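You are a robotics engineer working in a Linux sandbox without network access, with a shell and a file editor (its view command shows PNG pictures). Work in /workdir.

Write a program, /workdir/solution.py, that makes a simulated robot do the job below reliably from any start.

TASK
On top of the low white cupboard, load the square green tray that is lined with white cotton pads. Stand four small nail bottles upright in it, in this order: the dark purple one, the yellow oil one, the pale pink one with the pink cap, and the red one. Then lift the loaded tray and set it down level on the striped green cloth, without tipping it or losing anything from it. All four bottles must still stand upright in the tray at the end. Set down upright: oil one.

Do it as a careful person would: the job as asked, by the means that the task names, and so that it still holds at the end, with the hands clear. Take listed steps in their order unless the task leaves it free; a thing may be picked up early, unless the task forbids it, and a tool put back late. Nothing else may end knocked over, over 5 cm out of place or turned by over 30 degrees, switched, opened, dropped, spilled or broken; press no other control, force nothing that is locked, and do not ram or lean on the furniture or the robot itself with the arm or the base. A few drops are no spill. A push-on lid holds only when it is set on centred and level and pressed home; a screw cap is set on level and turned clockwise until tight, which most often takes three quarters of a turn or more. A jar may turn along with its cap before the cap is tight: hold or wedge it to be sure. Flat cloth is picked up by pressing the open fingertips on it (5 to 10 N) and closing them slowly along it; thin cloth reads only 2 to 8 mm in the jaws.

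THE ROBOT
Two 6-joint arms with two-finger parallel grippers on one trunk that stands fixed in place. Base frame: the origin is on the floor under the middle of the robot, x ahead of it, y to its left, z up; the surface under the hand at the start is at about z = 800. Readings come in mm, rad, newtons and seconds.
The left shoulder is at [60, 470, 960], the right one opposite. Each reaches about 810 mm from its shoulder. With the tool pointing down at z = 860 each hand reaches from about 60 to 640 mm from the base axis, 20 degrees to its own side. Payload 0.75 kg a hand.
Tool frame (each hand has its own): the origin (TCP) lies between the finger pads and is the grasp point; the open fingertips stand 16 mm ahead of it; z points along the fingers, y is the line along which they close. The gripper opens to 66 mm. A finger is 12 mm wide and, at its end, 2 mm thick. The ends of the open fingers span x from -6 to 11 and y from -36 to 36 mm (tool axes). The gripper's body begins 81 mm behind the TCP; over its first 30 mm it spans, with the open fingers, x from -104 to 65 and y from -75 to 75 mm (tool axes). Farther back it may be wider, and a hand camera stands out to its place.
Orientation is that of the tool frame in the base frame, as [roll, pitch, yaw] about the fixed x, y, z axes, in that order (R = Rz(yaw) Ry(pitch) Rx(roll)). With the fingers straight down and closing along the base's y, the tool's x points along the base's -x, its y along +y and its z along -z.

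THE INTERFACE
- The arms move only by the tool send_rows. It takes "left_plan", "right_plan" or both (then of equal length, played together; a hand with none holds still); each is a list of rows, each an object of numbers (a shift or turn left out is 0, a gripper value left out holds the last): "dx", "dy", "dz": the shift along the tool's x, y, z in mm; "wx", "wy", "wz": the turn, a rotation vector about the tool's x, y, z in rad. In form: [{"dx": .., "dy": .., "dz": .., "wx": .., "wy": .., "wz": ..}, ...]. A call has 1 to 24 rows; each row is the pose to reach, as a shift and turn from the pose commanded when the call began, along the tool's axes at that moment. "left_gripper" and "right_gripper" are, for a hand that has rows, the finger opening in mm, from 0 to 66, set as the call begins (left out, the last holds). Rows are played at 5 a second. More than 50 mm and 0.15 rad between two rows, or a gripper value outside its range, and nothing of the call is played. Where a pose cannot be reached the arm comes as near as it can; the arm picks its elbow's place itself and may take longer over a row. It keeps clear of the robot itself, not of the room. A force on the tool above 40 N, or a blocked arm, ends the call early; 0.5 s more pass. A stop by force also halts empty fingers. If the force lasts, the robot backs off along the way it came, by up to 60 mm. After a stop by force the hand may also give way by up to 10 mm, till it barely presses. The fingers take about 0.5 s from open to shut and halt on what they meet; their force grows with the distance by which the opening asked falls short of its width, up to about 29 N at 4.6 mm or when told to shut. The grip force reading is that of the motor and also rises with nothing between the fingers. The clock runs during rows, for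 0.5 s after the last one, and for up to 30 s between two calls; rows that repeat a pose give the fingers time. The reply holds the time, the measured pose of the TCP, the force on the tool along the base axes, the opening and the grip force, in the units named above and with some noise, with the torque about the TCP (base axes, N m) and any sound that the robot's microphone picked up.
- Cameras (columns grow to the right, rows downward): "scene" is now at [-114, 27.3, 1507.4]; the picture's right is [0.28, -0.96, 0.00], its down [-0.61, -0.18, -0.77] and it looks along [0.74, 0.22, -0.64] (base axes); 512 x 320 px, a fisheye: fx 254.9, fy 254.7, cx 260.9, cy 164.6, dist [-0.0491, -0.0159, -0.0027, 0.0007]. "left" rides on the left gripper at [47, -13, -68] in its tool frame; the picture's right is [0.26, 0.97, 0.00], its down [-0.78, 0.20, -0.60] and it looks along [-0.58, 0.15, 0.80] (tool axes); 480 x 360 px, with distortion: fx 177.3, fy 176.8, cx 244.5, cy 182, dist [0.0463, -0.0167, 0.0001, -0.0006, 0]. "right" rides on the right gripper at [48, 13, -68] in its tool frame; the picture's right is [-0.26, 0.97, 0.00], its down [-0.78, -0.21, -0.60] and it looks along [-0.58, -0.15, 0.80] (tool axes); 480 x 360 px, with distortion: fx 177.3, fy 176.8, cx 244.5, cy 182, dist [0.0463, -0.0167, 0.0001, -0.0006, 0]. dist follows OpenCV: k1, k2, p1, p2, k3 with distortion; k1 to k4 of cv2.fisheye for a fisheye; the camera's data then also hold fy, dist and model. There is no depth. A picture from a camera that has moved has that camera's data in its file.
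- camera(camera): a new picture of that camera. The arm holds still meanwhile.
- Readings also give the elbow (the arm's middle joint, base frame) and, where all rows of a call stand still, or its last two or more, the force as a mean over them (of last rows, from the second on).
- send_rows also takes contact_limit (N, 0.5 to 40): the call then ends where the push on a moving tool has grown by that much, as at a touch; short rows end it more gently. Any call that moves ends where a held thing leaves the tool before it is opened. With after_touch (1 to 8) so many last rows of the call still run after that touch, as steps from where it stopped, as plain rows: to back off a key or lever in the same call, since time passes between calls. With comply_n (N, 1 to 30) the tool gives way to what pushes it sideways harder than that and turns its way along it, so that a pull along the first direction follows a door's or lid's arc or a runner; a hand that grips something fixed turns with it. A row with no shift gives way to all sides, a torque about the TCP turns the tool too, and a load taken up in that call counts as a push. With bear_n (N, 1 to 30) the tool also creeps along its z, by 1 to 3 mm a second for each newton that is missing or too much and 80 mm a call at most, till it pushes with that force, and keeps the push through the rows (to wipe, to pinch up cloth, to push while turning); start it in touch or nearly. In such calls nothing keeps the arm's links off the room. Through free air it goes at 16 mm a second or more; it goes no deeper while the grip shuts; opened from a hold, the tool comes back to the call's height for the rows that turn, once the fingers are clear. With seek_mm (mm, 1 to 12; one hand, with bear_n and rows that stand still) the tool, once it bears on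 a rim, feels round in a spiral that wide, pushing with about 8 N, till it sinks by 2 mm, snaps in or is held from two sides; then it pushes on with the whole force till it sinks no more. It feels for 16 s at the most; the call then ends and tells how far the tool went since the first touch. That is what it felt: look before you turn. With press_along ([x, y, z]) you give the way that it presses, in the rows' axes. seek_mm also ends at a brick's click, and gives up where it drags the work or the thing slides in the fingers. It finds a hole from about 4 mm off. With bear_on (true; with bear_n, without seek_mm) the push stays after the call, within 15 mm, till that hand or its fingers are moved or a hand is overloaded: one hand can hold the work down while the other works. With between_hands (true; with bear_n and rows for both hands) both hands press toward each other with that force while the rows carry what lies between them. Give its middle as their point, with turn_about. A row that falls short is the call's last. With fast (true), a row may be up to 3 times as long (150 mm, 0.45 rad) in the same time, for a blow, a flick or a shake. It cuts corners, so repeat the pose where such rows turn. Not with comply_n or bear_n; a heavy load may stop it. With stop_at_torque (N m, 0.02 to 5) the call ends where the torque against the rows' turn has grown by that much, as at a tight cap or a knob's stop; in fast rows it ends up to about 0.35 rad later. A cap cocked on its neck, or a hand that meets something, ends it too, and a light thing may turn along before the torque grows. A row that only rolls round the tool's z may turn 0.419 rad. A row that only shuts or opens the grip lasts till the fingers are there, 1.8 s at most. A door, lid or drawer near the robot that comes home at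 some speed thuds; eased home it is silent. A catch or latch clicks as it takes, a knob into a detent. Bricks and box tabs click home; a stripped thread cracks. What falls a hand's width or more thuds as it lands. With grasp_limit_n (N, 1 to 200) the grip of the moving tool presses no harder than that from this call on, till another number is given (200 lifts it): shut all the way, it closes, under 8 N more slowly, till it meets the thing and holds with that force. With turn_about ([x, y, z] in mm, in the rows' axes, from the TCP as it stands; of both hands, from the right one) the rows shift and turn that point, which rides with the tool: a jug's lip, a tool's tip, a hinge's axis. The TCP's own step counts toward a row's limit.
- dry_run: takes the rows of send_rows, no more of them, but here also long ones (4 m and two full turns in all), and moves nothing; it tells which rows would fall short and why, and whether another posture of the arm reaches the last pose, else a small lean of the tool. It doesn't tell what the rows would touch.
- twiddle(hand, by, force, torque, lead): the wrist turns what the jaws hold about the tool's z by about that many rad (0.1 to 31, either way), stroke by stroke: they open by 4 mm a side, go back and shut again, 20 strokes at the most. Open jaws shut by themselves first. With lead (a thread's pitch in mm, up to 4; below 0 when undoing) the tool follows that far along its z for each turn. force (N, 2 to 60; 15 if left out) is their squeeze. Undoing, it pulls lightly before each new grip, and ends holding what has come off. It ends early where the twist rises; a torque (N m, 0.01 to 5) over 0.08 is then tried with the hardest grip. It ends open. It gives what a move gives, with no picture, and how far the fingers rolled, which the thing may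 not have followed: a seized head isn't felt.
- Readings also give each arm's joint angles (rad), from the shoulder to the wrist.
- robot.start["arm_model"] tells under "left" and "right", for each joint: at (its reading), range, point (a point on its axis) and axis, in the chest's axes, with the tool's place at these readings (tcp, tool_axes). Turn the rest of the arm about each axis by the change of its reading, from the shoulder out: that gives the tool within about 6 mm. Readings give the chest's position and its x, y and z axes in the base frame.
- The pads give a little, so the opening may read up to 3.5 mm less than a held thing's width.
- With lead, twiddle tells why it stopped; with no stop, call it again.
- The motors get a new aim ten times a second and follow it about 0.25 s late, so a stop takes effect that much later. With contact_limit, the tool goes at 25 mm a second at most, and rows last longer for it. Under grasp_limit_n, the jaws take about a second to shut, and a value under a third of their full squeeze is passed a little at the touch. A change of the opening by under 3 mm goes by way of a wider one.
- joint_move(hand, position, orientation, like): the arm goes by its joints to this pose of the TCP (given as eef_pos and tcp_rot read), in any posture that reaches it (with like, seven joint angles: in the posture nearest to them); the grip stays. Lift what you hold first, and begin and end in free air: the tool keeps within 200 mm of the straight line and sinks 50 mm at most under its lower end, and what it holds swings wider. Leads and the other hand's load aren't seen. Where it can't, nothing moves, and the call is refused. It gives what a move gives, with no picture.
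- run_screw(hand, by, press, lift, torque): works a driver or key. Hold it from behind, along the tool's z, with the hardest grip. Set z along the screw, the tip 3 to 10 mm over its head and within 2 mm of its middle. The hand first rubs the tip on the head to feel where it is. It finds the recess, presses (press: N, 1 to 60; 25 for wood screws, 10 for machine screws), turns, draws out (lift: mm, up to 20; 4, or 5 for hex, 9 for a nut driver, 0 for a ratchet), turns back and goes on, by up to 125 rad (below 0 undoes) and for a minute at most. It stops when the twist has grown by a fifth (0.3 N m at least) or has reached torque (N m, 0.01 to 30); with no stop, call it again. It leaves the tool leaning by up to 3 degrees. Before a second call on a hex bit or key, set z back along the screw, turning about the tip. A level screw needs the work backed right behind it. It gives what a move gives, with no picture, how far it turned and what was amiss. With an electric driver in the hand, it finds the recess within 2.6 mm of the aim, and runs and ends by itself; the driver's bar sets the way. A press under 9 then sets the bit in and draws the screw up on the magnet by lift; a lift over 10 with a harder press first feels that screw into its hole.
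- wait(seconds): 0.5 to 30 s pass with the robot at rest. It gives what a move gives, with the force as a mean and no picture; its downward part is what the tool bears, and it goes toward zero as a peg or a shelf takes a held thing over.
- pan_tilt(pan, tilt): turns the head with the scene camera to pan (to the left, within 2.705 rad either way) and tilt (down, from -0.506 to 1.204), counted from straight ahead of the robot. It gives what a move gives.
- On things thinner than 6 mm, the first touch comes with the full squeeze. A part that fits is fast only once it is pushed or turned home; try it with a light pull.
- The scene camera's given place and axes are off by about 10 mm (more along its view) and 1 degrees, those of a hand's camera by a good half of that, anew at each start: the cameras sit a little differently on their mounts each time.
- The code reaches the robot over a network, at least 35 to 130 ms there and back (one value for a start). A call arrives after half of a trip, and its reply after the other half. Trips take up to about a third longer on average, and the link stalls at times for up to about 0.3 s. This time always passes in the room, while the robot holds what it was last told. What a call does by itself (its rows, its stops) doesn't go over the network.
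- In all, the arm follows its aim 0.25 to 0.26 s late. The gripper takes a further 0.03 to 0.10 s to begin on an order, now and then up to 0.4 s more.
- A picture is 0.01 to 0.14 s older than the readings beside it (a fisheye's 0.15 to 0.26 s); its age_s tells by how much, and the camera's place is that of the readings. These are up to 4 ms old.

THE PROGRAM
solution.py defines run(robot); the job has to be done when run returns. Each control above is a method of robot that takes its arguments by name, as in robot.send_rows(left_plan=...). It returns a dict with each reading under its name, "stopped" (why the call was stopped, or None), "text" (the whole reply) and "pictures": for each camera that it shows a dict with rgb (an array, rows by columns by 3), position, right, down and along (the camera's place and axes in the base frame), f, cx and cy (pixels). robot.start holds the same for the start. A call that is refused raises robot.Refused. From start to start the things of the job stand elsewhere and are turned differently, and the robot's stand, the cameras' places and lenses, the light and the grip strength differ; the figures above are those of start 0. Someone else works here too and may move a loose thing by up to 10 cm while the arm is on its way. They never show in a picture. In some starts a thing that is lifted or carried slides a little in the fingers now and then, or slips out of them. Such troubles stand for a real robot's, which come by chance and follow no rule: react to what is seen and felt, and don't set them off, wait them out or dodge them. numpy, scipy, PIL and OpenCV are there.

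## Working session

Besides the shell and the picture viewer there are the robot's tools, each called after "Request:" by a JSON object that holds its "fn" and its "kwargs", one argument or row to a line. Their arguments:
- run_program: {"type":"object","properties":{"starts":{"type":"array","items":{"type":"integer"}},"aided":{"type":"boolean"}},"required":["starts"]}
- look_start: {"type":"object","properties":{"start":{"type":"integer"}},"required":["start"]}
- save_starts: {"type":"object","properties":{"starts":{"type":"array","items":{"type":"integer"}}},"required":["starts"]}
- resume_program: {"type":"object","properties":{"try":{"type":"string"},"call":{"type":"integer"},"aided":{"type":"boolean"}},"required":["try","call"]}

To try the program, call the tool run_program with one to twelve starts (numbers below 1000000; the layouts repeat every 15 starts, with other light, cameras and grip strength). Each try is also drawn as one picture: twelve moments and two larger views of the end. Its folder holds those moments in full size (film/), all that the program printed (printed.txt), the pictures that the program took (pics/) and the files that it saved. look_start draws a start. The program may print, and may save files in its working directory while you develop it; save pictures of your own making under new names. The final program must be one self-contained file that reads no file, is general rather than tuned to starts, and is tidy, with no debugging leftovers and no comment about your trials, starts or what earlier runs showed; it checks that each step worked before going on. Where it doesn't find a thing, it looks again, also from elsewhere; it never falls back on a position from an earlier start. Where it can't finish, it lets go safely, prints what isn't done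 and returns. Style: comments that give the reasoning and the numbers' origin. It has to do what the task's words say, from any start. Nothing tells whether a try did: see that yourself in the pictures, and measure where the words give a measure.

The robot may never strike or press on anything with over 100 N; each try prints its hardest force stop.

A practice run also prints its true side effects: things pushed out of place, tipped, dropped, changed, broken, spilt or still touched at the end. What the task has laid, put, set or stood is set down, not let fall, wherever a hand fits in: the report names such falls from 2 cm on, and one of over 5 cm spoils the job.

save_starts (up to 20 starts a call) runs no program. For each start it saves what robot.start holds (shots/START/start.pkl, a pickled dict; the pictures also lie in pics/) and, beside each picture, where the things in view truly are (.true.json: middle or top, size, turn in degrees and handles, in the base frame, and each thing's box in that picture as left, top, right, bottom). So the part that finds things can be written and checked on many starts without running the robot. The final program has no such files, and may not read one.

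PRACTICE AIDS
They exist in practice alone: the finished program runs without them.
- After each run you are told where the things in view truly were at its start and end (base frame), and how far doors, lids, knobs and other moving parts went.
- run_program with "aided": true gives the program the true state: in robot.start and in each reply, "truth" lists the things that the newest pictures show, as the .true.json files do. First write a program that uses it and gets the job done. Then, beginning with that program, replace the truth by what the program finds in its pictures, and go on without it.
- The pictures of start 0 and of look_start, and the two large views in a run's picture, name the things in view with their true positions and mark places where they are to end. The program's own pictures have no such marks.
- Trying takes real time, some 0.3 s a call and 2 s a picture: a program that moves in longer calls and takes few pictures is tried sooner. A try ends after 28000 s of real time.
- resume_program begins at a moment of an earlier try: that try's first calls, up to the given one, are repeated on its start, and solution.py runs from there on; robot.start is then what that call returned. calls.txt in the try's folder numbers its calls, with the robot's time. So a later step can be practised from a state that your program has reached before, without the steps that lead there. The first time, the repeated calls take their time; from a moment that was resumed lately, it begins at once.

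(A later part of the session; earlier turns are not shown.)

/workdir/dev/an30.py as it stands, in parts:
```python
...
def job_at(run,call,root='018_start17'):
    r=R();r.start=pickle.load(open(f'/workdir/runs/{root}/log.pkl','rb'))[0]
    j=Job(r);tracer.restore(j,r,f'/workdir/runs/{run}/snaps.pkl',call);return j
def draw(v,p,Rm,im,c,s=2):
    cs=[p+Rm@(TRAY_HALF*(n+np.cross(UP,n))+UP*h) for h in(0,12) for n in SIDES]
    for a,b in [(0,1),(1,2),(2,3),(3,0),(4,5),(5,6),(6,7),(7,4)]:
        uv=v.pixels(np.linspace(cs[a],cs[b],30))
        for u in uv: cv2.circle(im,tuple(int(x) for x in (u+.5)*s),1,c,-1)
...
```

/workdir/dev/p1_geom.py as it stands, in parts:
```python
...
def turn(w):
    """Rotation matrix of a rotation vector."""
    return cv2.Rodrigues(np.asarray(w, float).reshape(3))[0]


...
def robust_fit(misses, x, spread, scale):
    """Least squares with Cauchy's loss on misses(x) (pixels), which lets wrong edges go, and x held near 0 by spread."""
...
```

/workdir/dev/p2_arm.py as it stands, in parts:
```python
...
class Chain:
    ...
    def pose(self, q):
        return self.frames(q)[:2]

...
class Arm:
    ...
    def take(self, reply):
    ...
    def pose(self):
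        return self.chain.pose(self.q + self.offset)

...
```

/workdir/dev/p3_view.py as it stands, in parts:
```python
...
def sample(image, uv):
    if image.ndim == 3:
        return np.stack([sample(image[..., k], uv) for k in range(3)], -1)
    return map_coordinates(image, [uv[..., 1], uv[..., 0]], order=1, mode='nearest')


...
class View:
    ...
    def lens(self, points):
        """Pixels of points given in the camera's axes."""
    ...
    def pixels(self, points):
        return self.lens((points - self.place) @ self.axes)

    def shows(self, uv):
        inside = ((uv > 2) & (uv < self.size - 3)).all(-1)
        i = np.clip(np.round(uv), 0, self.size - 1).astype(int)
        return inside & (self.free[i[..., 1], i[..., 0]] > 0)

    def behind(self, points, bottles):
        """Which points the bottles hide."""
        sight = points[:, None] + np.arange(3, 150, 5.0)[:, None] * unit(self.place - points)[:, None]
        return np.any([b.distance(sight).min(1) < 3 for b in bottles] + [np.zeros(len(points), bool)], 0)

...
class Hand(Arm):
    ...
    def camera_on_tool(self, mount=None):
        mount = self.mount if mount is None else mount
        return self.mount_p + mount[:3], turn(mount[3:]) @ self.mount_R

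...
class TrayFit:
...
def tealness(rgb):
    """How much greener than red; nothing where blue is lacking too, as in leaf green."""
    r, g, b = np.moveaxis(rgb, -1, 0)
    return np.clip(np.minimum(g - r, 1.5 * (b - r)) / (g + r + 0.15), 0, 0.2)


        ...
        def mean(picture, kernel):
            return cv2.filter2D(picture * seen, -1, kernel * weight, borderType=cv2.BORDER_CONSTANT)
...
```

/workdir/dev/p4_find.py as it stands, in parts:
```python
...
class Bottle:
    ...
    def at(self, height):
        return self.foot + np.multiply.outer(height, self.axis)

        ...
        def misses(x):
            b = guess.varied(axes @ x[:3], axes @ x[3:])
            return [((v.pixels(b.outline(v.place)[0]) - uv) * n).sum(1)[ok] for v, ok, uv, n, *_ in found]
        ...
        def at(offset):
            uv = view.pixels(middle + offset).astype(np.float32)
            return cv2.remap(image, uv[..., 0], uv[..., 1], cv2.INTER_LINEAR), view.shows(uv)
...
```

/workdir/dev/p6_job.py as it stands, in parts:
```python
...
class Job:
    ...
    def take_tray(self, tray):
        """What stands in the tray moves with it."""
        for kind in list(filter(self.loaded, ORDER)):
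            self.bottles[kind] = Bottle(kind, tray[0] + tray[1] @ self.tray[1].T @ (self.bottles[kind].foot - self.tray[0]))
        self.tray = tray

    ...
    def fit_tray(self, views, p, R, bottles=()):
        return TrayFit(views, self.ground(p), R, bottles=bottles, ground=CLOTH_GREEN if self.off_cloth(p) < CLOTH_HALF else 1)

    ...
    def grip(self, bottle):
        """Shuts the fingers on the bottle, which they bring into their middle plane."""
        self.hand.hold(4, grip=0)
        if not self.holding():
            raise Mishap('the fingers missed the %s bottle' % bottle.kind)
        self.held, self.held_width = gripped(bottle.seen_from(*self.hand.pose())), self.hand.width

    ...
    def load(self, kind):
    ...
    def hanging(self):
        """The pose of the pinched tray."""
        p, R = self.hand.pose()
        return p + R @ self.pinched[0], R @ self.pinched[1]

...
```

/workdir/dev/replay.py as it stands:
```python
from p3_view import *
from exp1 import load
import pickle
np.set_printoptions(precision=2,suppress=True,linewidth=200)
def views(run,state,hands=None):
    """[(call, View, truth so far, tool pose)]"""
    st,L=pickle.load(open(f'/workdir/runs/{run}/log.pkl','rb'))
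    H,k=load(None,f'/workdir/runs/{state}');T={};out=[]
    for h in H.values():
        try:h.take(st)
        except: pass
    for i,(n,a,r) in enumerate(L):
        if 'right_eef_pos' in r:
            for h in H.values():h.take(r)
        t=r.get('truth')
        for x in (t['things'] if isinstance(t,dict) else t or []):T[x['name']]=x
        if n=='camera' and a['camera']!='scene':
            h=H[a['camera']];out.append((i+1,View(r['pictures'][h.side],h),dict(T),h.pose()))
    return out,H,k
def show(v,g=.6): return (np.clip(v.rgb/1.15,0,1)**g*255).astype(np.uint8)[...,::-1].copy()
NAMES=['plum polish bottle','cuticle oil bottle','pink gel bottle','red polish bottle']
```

```bash
cd /workdir/dev; cat > an31.py <<'E'
from an30 import *
import time
class TrayInFingers:
    BLURS = (12, 6, 3)
    def __init__(self, view, pose, tray, bottles):
        p, R = pose
        s = np.arange(-57, 58, 2.0)
        floor = tray[0] + np.stack(np.meshgrid(s, s, [2.0]), -1).reshape(-1, 3) @ tray[1].T
        floor = floor[view.shows(view.pixels(floor)) & ~view.behind(floor, bottles)]
        self.floor, self.first = (floor - p) @ R, ((tray[0] - p) @ R, R.T @ tray[1])
        self.moved = np.zeros(6)
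        self.patterns = [self.pattern(view, image, self.moved) for image in self.images(view)]
    def images(self, view):
        green = tealness(cv2.GaussianBlur(view.rgb, (0, 0), 1.5)) * view.free
        return [cv2.GaussianBlur(green, (0, 0), blur) for blur in self.BLURS]
    def pattern(self, view, image, x):
        p, R = view.hand.camera_on_tool()
        points = FINGER_END + x[:3] + (self.floor - FINGER_END) @ turn(x[3:]).T
        values = sample(image, view.lens((points - p) @ R))
        return (values - values.mean()) / (values.std() + 1e-6)
    def follow(self, view):
        x = self.moved
        for image, pattern in zip(self.images(view), self.patterns):
            x = robust_fit(lambda x: self.pattern(view, image, x) - pattern, x, np.array([2, 0.2, 2, 0.1, 0.1, 0.003]), 0.5)
        like = np.mean(self.pattern(view, image, x) * pattern)
        if like > .8: self.moved = x
        return x, like
if __name__=='__main__':
  ims=[]
  for run,root,call in [('026_start17','018_start17',148),('027_start15','018_start15',154)]:
    j=job_at(root,call,root);S=pickle.load(open(f'/workdir/runs/{run}/series.pkl','rb'));f=None
    for pic,q,w,sq,T in S:
        j.hand.q,j.hand.width=q,w;v=View(pic,j.hand)
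        if f is None:
            tray=j.hanging();j.take_tray(tray);f=TrayInFingers(v,j.hand.pose(),tray,j.bottles.values());print(len(f.floor))
        t=time.time();x,like=f.follow(v);tr=T['cotton pad tray']
        print(x[:3],np.degrees(x[3:]),'like %.2f'%like,w,sq,tr['centre'],tr['tilt'],'%.2fs'%(time.time()-t))
        ims.append(cv2.resize(show(v,.5),(240,180),interpolation=cv2.INTER_AREA))
    ims.append(cv2.resize(cv2.cvtColor((f.images(v)[2]*1200).astype(np.uint8),cv2.COLOR_GRAY2BGR),(240,180)));ims.append(ims[-1]*0)
  cv2.imwrite('/workdir/view/a.png',np.vstack([np.hstack(ims[i:i+5]) for i in range(0,30,5)]))
E
python3 an31.py
```

```text
912
[0. 0. 0.] [0. 0. 0.] like 1.00 0.4 33.1 [410.0, -7.0, 806.0] 0 0.01s
[-2.37  0.07  1.  ] [0.98 3.73 0.01] like 0.91 0.4 32.9 [410.0, -7.0, 835.0] 0 0.02s
[-2.62  0.01  0.71] [2.78 2.42 0.05] like 0.90 0.4 32.8 [419.0, -129.0, 834.0] 0 0.03s
[-2.57 -0.01  1.13] [ 2.7  -0.41  0.07] like 0.90 0.4 32.5 [425.0, -249.0, 832.0] 1 0.02s
[-2.6  -0.02  1.3 ] [ 2.39 -0.29  0.07] like 0.90 0.4 32.2 [425.0, -249.0, 833.0] 1 0.02s
[-2.59 -0.01  1.31] [ 2.36 -0.2   0.07] like 0.90 0.4 32.9 [426.0, -249.0, 833.0] 1 0.02s
[-2.59 -0.02  1.26] [ 2.43 -0.2   0.06] like 0.90 0.4 33.2 [426.0, -249.0, 833.0] 1 0.02s
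[-2.61 -0.01  1.3 ] [ 2.36 -0.16  0.07] like 0.90 0.4 32.5 [426.0, -249.0, 833.0] 1 0.02s
[-2.6  -0.01  1.26] [ 2.44 -0.18  0.06] like 0.90 0.4 32.6 [426.0, -249.0, 833.0] 1 0.02s
[-2.6  -0.02  1.29] [ 2.4  -0.27  0.07] like 0.90 0.4 33.0 [426.0, -249.0, 833.0] 1 0.02s
[-2.59 -0.02  1.33] [ 2.36 -0.25  0.07] like 0.90 0.4 32.3 [426.0, -249.0, 833.0] 1 0.02s
[-2.59 -0.02  1.27] [ 2.46 -0.4   0.07] like 0.90 0.4 33.3 [426.0, -249.0, 833.0] 1 0.03s
[0.79 0.02 7.28] [12.55 -9.78  0.04] like 0.81 0.0 25.4 [426.0, -248.0, 811.0] 0 0.03s
1069
[0. 0. 0.] [0. 0. 0.] like 1.00 0.5 22.6 [392.0, -61.0, 806.0] 0 0.01s
[-0.9  -0.13  0.22] [ 1.31 -0.82 -0.13] like 1.00 0.5 22.9 [391.0, -62.0, 833.0] 1 0.01s
[-0.95 -0.12  0.26] [ 1.23 -0.58 -0.14] like 1.00 0.7 23.1 [411.0, -155.0, 832.0] 1 0.01s
[-0.95 -0.14  0.21] [ 1.15 -0.12 -0.13] like 1.00 0.7 22.6 [430.0, -247.0, 830.0] 1 0.01s
[-0.94 -0.14  0.22] [ 1.13 -0.16 -0.13] like 1.00 0.7 23.1 [430.0, -247.0, 830.0] 1 0.01s
[-0.95 -0.14  0.22] [ 1.15 -0.16 -0.13] like 1.00 0.7 23.2 [430.0, -247.0, 830.0] 1 0.01s
[-0.96 -0.14  0.26] [ 1.1  -0.07 -0.13] like 1.00 0.7 23.2 [430.0, -247.0, 830.0] 1 0.01s
[-0.95 -0.14  0.24] [ 1.12 -0.16 -0.13] like 1.00 0.7 22.9 [430.0, -247.0, 830.0] 1 0.01s
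[-0.96 -0.14  0.25] [ 1.12 -0.12 -0.13] like 1.00 0.7 22.8 [430.0, -247.0, 831.0] 1 0.01s
[-0.95 -0.14  0.23] [ 1.13 -0.18 -0.13] like 1.00 0.7 22.6 [430.0, -247.0, 831.0] 1 0.01s
[-0.95 -0.14  0.21] [ 1.16 -0.21 -0.13] like 1.00 0.7 22.6 [430.0, -247.0, 831.0] 1 0.01s
[-0.95 -0.14  0.23] [ 1.13 -0.17 -0.13] like 1.00 0.7 22.6 [431.0, -247.0, 831.0] 1 0.01s
[ 1.52 -0.07  8.06] [ 12.31 -11.39   0.02] like 0.96 0.0 17.6 [430.0, -248.0, 811.0] 0 0.02s
```

View /workdir/view/a.png

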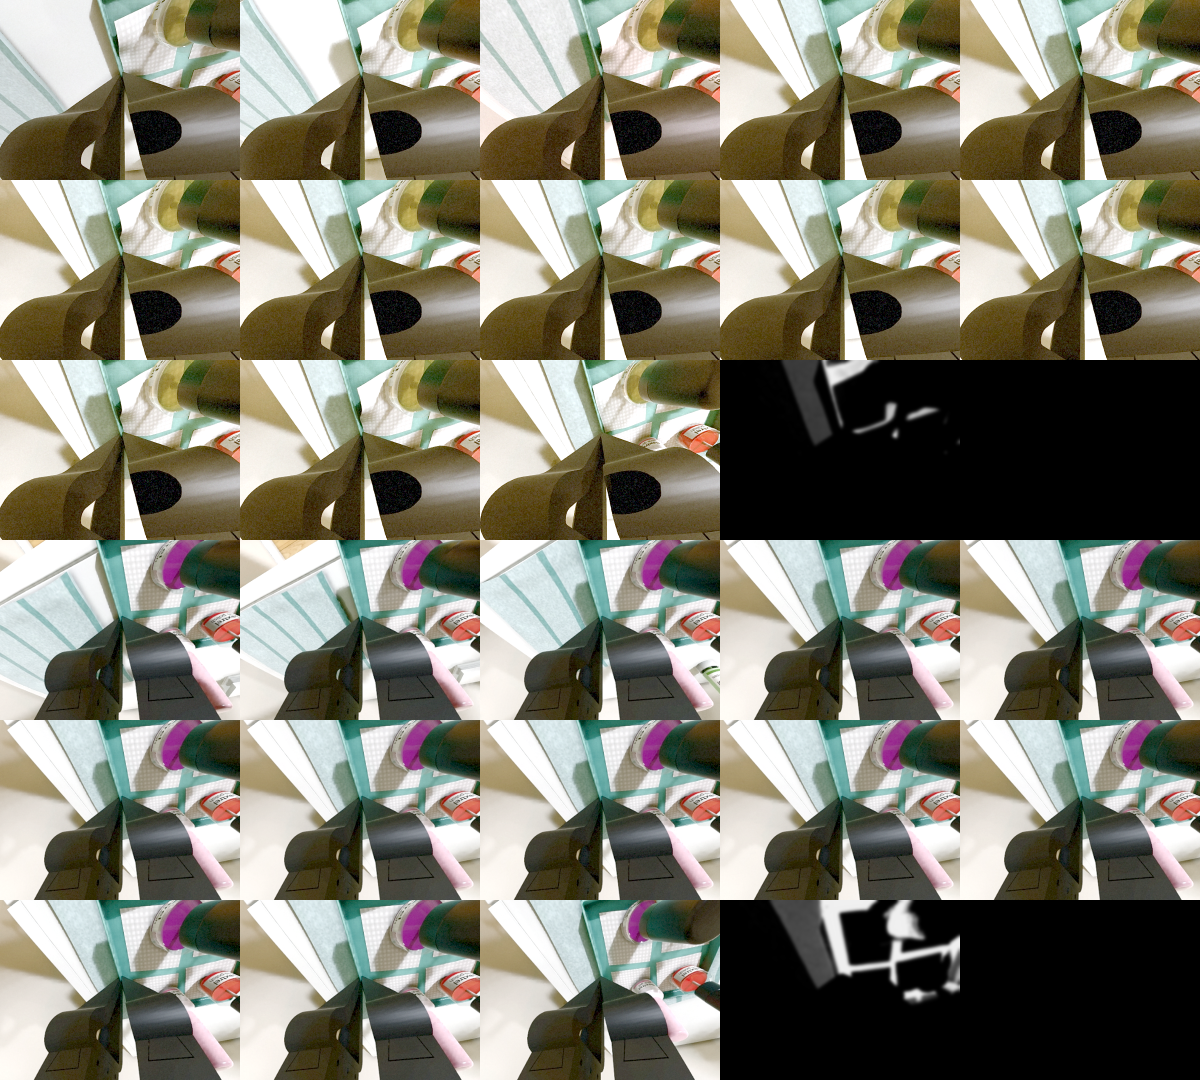

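```bash
cd /workdir/dev; cat > an32.py <<'E'
from an30 import *
def vw(j,L,c):
    for n,a,r in L[:c]:
        if 'right_eef_pos' in r:last=r
    j.hand.take(last);j.watcher.take(last);n,a,r=L[c-1];h=j.hand if a['camera']=='right' else j.watcher
    return View(r['pictures'][h.side],h)
if __name__=='__main__':
  _,L=pickle.load(open('/workdir/runs/023_start17/log.pkl','rb'));ims=[]
  for snap,cs in[(25,(31,32)),(72,(78,79)),(99,(105,106))]:
    j=job_at('023_start17',snap);V=[vw(j,L,c) for c in cs]
    for some in(V,V[:1],V[1:]):
        f=j.fit_tray(some,*j.tray,j.bottles.values());print(snap,len(some),f.good,f.sure,getattr(f,'counts',0),getattr(f,'expected',0),f.p-j.tray[0],[len(e[1]) for e in f.edges])
    f=j.fit_tray(V,*j.tray,j.bottles.values());row=[]
    for v,e in zip(V,f.edges):
        im=show(v,.6);draw(v,*j.tray,im,(0,0,255),1)
        for u in e[2]:cv2.circle(im,tuple(int(x) for x in u+.5),1,(255,0,0),-1)
        row.append(im)
    ims.append(np.hstack(row))
  cv2.imwrite('/workdir/view/a.png',np.vstack(ims))
E
python3 an32.py
```

```text
25 2 True False [10 51 15  1] 150 [ 2.52 -1.51  1.69] [14, 63]
25 1 False False [ 4 11  0  1] 18 [ 1.63  0.18 -0.29] [16]
25 1 True False [ 8 40 15  0] 122 [ 2.2  -2.16  0.84] [63]
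72 2 True True [11 51 28 45] 178 [ 4.79 -1.6   1.85] [30, 105]
72 1 False False [ 0 12  0 35] 50 [ 8.76 -1.08  0.54] [47]
72 1 True True [11 40 28 26] 124 [ 4.7  -1.77  2.12] [105]
99 2 True True [10 45 31 56] 179 [ 4.   -1.4   1.97] [36, 106]
99 1 False False [ 0 12  0 32] 50 [ 7.79 -1.24  0.6 ] [44]
99 1 True True [10 40 33 27] 124 [ 4.17 -1.87  2.01] [110]
```

View /workdir/view/a.png

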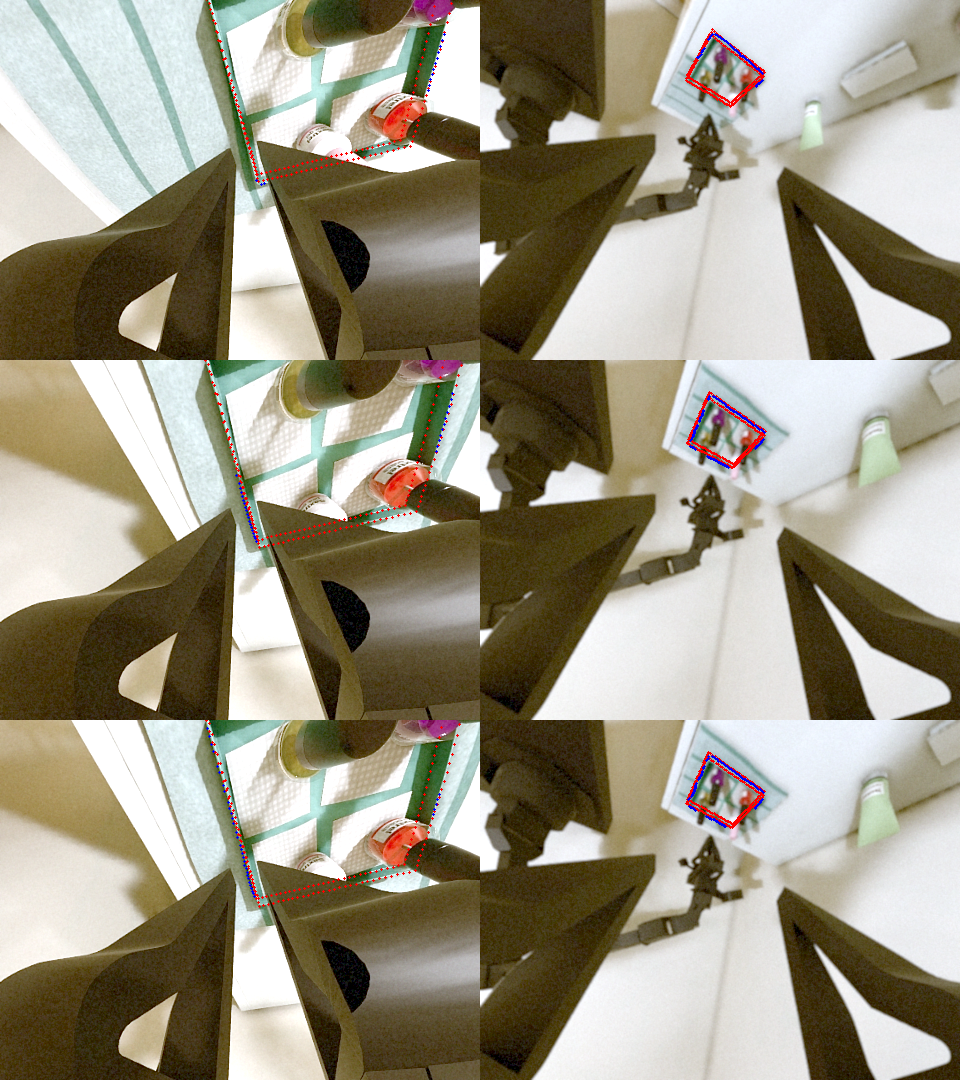

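```bash
cd /workdir/dev; mkdir -p old; cp p[1-6]_*.py old/
cat > p1_geom.py <<'E'
"""Stands four nail bottles in the green tray, then carries the tray onto the striped cloth.

The right hand does the work, since it reaches the bottles, the tray and the cloth. The left hand is a second eye.

1. The arms' readings are degrees off, so both hands' cameras and joints are first calibrated on the fingertips and the tray.
2. Each bottle is taken by its cap, with the hand's camera guiding the fingers, is carried low and is stood in the tray.
3. The tray is pinched by one wall, lifted a little and set down on the cloth.

Each step is checked by sight or by the grip. Where one fails, the hand puts down what it holds, all things are sought anew,
a fallen bottle is stood up, and the job goes on from there.

Lengths are in mm and angles in rad. A pose is a place p and a rotation matrix R, in the base frame unless said otherwise.
"""
from itertools import islice, permutations, product

import cv2
import numpy as np
from scipy.ndimage import gaussian_filter1d, map_coordinates
from scipy.optimize import least_squares
from scipy.spatial.transform import Rotation


# ---------------------------------------------------------------- Geometry

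UP = np.array([0.0, 0.0, 1.0])


def unit(v):
    v = np.asarray(v, float)
    return v / (np.linalg.norm(v, axis=-1, keepdims=True) + 1e-12)


def apart(a, b):
    """The distance of two points as seen from above."""
    return float(np.linalg.norm(np.subtract(a[:2], b[:2])))


def turn(w):
    """The rotation matrix of a rotation vector."""
    return cv2.Rodrigues(np.asarray(w, float).reshape(3))[0]


def turn_of(R):
    """The rotation vector of a rotation matrix."""
    return Rotation.from_matrix(R).as_rotvec()


def yawed(a):
    return turn(a * UP)


def wrap(a, period=2 * np.pi):
    return (a + period / 2) % period - period / 2


def heading(a):
    return np.array([np.cos(a), np.sin(a), 0.0])


def bearing(v):
    return float(np.arctan2(v[1], v[0]))


def pointing(azimuth, lean):
    """Tool axes: fingers down, their tips swung by lean towards azimuth, closing level."""
    return yawed(azimuth) @ turn([0, -lean, 0]) @ np.diag([-1.0, 1.0, -1.0])


def facing(p, target, roll=0.0):
    """Tool axes with which the fingers point from p at target."""
    d = target - p
    return pointing(bearing(d), np.arctan2(np.hypot(d[0], d[1]), -d[2])) @ yawed(roll)


def levelling(a, b):
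    """The least turn that takes the direction a to b."""
    w = np.cross(a, b)
    return turn(unit(w) * np.arctan2(np.linalg.norm(w), a @ b))


def eased(length, step):
    """Fractions of a way that start and end gently, at most step apart."""
    n = int(np.ceil(length / step * np.pi / 2 + 1e-6))
    return (1 - np.cos(np.pi * np.arange(1, n + 1) / n)) / 2


def robust_fit(misses, x, spread, scale):
    """Least squares on misses(x), with x held near 0 by spread. Cauchy's loss lets go of misses well over scale."""
    for _ in range(8):
        r = misses(x)
        J = np.stack([(misses(x + 1e-3 * d) - r) / 1e-3 for d in np.diag(spread)], 1)
        w = 1 / (1 + (r / scale) ** 2)
        step = np.linalg.solve(J.T @ (J * w[:, None]) + np.eye(len(x)), -J.T @ (w * r) - x / spread)
        x = x + step * spread
        if np.abs(J @ step).max() < 0.02:
            break
    return x
E
cat > p2_arm.py <<'E'
from p1_geom import *
#--
# ---------------------------------------------------------------- The arms

JOINTS = [0, 1, 3, 4, 5, 6]     # the third of the seven readings is no joint
MOST_ROWS = 24                  # of one call
# A turn of 1 rad counts as so many mm of way: steps of 30 mm then turn by 0.11 rad, under the 0.15 that a row allows.
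TURN_AS_WAY = 280

# A soft joint comes to rest short of its aim: by its sag under the arm's weight, and by its friction against the way it went.
# For each joint, in degrees: the sag, its growth per 100 mm of reach, the friction, and its growth. These are the gaps between
# aim and reading of the unloaded arm. They are only a first guess, good to LAG_SPREAD; every free move refines them.
LAG = np.radians([[0, 0, 0.1, 0], [-0.7, -0.25, 1.1, 0.12], [0.05, 0, 0.35, 0],
                  [0, 0, 0.2, 0], [-0.15, 0, 0.2, 0], [0, 0, 0.25, 0]])
LAG_SPREAD = np.radians(np.outer([0.05, 0.3, 0.2, 0.15, 0.15, 0.15], [1, 0.4, 0.8, 0.25]))
LAG_NOISE = np.radians(0.22)    # by how much the gap differs from move to move


class Mishap(Exception):
    """A step didn't work; it may be tried again."""


class Chain:
    """An arm's kinematics from robot.start['arm_model']."""

    def __init__(self, model, chest, axes):
        self.at = np.array(model['at'])[JOINTS]
        self.range = np.array(model['range'])[JOINTS]
        self.axes = unit(np.array(model['axis'])[JOINTS] @ axes)
        self.points = np.array(model['point'])[JOINTS] @ axes + chest
        self.tcp = np.array(model['tcp']) @ axes + chest
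        self.tool = Rotation.from_matrix((np.array(model['tool_axes']) @ axes).T).as_matrix()
        self.shoulder, elbow, wrist = self.points[[1, 2, 4]]
        self.hand_length = np.linalg.norm(self.tcp - wrist)
        self.full_reach = np.linalg.norm(elbow - self.shoulder) + np.linalg.norm(wrist - elbow)

    def frames(self, q):
        """The TCP's place and axes, and each joint's axis and point."""
        R, t = np.eye(3), np.zeros(3)
        axes, points = np.empty((6, 3)), np.empty((6, 3))
        for j in range(6):
            axes[j], points[j] = R @ self.axes[j], R @ self.points[j] + t
            R = R @ turn(self.axes[j] * (q[j] - self.at[j]))
            t = points[j] - R @ self.points[j]
        return R @ self.tcp + t, R @ self.tool, axes, points

    def pose(self, q):
        return self.frames(q)[:2]

    def jacobian(self, q):
        p, _, axes, points = self.frames(q)
        return np.vstack([np.cross(axes, p - points).T, axes.T])

    def solve(self, p, R, q):
        """Joint angles near q for this pose, or None. Damped least squares; turns are weighed by the hand's 200 mm."""
        q = np.array(q, float)
        for _ in range(60):
            now, axes_now, axes, points = self.frames(q)
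            miss = np.r_[p - now, 200 * turn_of(R @ axes_now.T)]
            if miss @ miss < 1e-4:
                return q
            J = np.vstack([np.cross(axes, now - points).T, 200 * axes.T])
            step = J.T @ np.linalg.solve(J @ J.T + 9 * np.eye(6), miss)
            q = np.clip(q + step * min(1.0, 0.3 / (np.abs(step).max() + 1e-12)), *self.range.T)
        return None

    def slack(self, p, R):
        """How much farther out the wrist could go at this pose."""
        return self.full_reach - np.linalg.norm(p - self.hand_length * R[:, 2] - self.shoulder)


class Arm:
    """Moves an arm to true poses: it allows for the joints' offsets, and aims ahead by their sag and friction."""

    def __init__(self, robot, side):
        start = robot.start
        self.robot, self.side = robot, side
        self.chain = Chain(start['arm_model'][side], np.array(start['chest position']), np.array(start['chest axes']))
        self.offset = np.zeros(6)       # the joints' true angles less their readings
        self.take(start)
        self.aim = self.q.copy()        # the joint angles last commanded; rows count from their pose
        self.lag, self.lag_doubt = LAG.copy(), LAG_SPREAD[:, :, None] ** 2 * np.eye(4)

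    def take(self, reply):
        """Takes the readings. The joint angles are solved from the TCP's pose, which is read more finely than they are."""
        s = self.side
        joints = np.array(reply[s + '_joint angles'])[JOINTS]
        R = Rotation.from_euler('xyz', reply[s + '_tcp_rot']).as_matrix()
        q = self.chain.solve(np.array(reply[s + '_eef_pos'], float), R, joints)
        self.q = joints if q is None else q
        self.width, self.squeeze = reply[s + '_grip_width'], reply[s + '_finger_force']

    def pose(self):
        return self.chain.pose(self.q + self.offset)

    def play(self, aims, grip=None):
        """One call, with a row for each set of joint angles."""
        p0, R0 = self.chain.pose(self.aim)
        rows = []
        for q in aims:
            p, R = self.chain.pose(q)
            row = np.r_[R0.T @ (p - p0), turn_of(R0.T @ R)]
            rows.append(dict(zip(('dx', 'dy', 'dz', 'wx', 'wy', 'wz'), map(float, row))))
        order = {self.side + '_plan': rows}
        if grip is not None:
            order[self.side + '_gripper'] = float(grip)
        try:
            reply = self.robot.send_rows(**order)
        except self.robot.Refused as refusal:
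            raise Mishap('a move of the %s arm was refused: %s' % (self.side, refusal))
        self.take(reply)
        self.aim = self.q.copy() if reply['stopped'] else np.array(aims[-1])
        if reply['stopped']:
            raise Mishap('the %s arm was stopped: %s' % (self.side, reply['stopped']))

    def hold(self, rows, grip):
        """Stands still for so many rows while the fingers move."""
        self.play([self.aim] * rows, grip)

    def posture(self, p, R):
        """The joint angles for this pose with the wrist bent downward and no joint near its end, or None."""
        if self.chain.slack(p, R) < 8:
            return None
        azimuth = bearing(p - self.chain.hand_length * R[:, 2] - self.chain.shoulder)
        q = self.chain.solve(p, R, [azimuth, 0.3, 1.3, 0, 1.3, wrap(azimuth - bearing(np.cross(R[:, 1], UP)))])
        easy = q is not None and np.abs(q[:, None] - self.chain.range).min() > 0.1 and q[4] > 0.2 and abs(q[3]) < 1.7
        return q if easy else None

    def line(self, p, R, step):
        """Poses on the straight way there, at most step apart."""
        p0, R0 = self.pose()
        w = turn_of(R @ R0.T)
        length = max(np.linalg.norm(p - p0), TURN_AS_WAY * np.linalg.norm(w))
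        return [(p0 + (p - p0) * t, turn(w * t) @ R0) for t in eased(length, step)]

    def sweep(self, p, R, step):
        """Poses on the way there with all joints turning evenly, which twists none past its end. The height changes evenly too."""
        start, end = self.q + self.offset, self.posture(p, R)
        if end is None:
            raise Mishap('the %s arm cannot reach %s' % (self.side, np.round(p)))
        rates = np.array([self.chain.jacobian(start + t * (end - start)) @ (end - start) for t in (0, 0.5, 1)])
        length = max(np.linalg.norm(rates[:, :3], axis=1).max(), TURN_AS_WAY * np.linalg.norm(rates[:, 3:], axis=1).max())
        poses, z = [], self.pose()[0][2]
        for t in eased(length, step):
            place, axes = self.chain.pose(start + t * (end - start))
            poses.append((np.r_[place[:2], z + t * (p[2] - z)], axes))
        return poses

    def joints(self, poses):
        """The joints' readings along these true poses."""
        q, path = self.q + self.offset, []
        for p, R in poses:
            q = self.chain.solve(p, R, q)
            if q is None:
                raise Mishap('the %s arm cannot reach %s' % (self.side, np.round(p)))
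            path.append(q - self.offset)
        return path

    def lag_terms(self, q, way):
        """What the columns of LAG are multiplied by; reach is counted from 500 mm, the middle of the work."""
        wrist = self.chain.frames(q)[3][4]
        out = np.full(6, (apart(wrist, self.chain.shoulder) - 500) / 100)
        return np.stack([np.ones(6), out, way, way * out], 1)

    def lead(self, q, way):
        """How far beyond q to aim when the joints come there turning this way (1, -1 or 0 each)."""
        return (self.lag * self.lag_terms(q, way)).sum(1)

    def learn(self, q, way, lag, joints):
        """A Kalman step on the lag of these joints. A surprise counts for a degree at most, as it may be a touch."""
        terms = self.lag_terms(q, way)
        for j in joints:
            gain = self.lag_doubt[j] @ terms[j]
            gain /= terms[j] @ gain + LAG_NOISE ** 2
            self.lag[j] += gain * np.clip(lag[j] - self.lag[j] @ terms[j], -0.015, 0.015)
            self.lag_doubt[j] -= np.outer(gain, terms[j] @ self.lag_doubt[j])

    def follow(self, poses, grip=None, free=True, again=None):
        """Goes through the poses. free: nothing is touched or weighs on the hand, so the move tells of the joints' lag.
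        Gives by how much each joint fell short; passed as again, most of that is added to the next try."""
        path = self.joints(poses)
        aims, before, first, way = [], self.q, self.q, np.zeros(6)
        for q in path:
            way = np.where(np.abs(q - before) > np.radians(0.03), np.sign(q - before), way)
            if not aims:        # a first row takes up most of the friction, so that all joints start together
                aims.append(before + self.lead(before, 0.85 * way))
            aims.append(q + self.lead(q, way))
            before = q
        if again is not None:
            aims[-1] += 0.8 * again * (again * way > 0)
        # Two rows let the arm, 0.25 s late, arrive. The last one drops the lead against friction, or the arm would creep on.
        last = aims[-1]
        aims += [last, last, path[-1] + self.lead(path[-1], 0 * way)]
        for k in range(0, len(aims), MOST_ROWS):
            self.play(aims[k:k + MOST_ROWS], None if k else grip)
        if free:
            self.learn(self.q, way, last - self.q, np.flatnonzero((self.q - first) * way > np.radians(0.15)))
        short = last - self.q - self.lead(self.q, way)
        return short * (short * way > 0)

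    def move(self, p, R=None, step=30.0, within=None, grip=None, free=True):
        """Goes straight to p, R, at most step mm a row. With within, it corrects itself till it is that near."""
        R = self.pose()[1] if R is None else R
        short = self.follow(self.line(p, R, step), grip, free)
        for _ in range(3):
            if within is None or np.linalg.norm(self.pose()[0] - p) < within:
                break
            short = self.follow(self.line(p, R, step), None, free, short)
E
grep -n "way=\|\.force\|\.moment\|\.reply\|read_p\|read_R\|\.hold(" p3_view.py p4_find.py p5_plan.py p6_job.py tracer.py inject.py | cut -c1-200
```

```text
p3_view.py:124:        self.mount_p = self.read_R.T @ (picture['position'] - self.read_p)
p3_view.py:125:        self.mount_R = self.read_R.T @ Rotation.from_matrix(
p6_job.py:202:                    arm.hold(3, grip=width)
p6_job.py:301:        self.hand.hold(4, grip=0)
p6_job.py:390:        hand.hold(4, grip=width)
p6_job.py:506:        hand.hold(3, grip=6)
p6_job.py:512:        hand.hold(5, grip=0)
p6_job.py:514:            hand.hold(3, grip=4.5)
p6_job.py:585:        hand.hold(4, grip=4.5)
p6_job.py:588:        hand.hold(3, grip=9)
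p6_job.py:614:                hand.hold(3, grip=OPEN_PLACE)
tracer.py:36:            if after:say(len(robot.log),'%.0fs'%job.hand.reply['clock'],name,*after(r,*a))
tracer.py:47:    wrapm('pinch',lambda r,*a:['tip',job.hand.pose()[0]+job.hand.pose()[1]@FINGER_END-job.table*UP,job.hand.width,job.hand.force,tr('tray')])
inject.py:7:        job.hand.hold(6,grip=50)
inject.py:17:        hand.hold(3,grip=5);hand.hold(3,grip=0)
inject.py:34:        hand=job.hand;out=[];hand.hold(1)
inject.py:41:            hand.hold(4,grip=0,grasp_limit_n=n);shot()
inject.py:42:        hand.hold(3,grip=5);hand.hold(3,grip=0,grasp_limit_n=200);shot()
```

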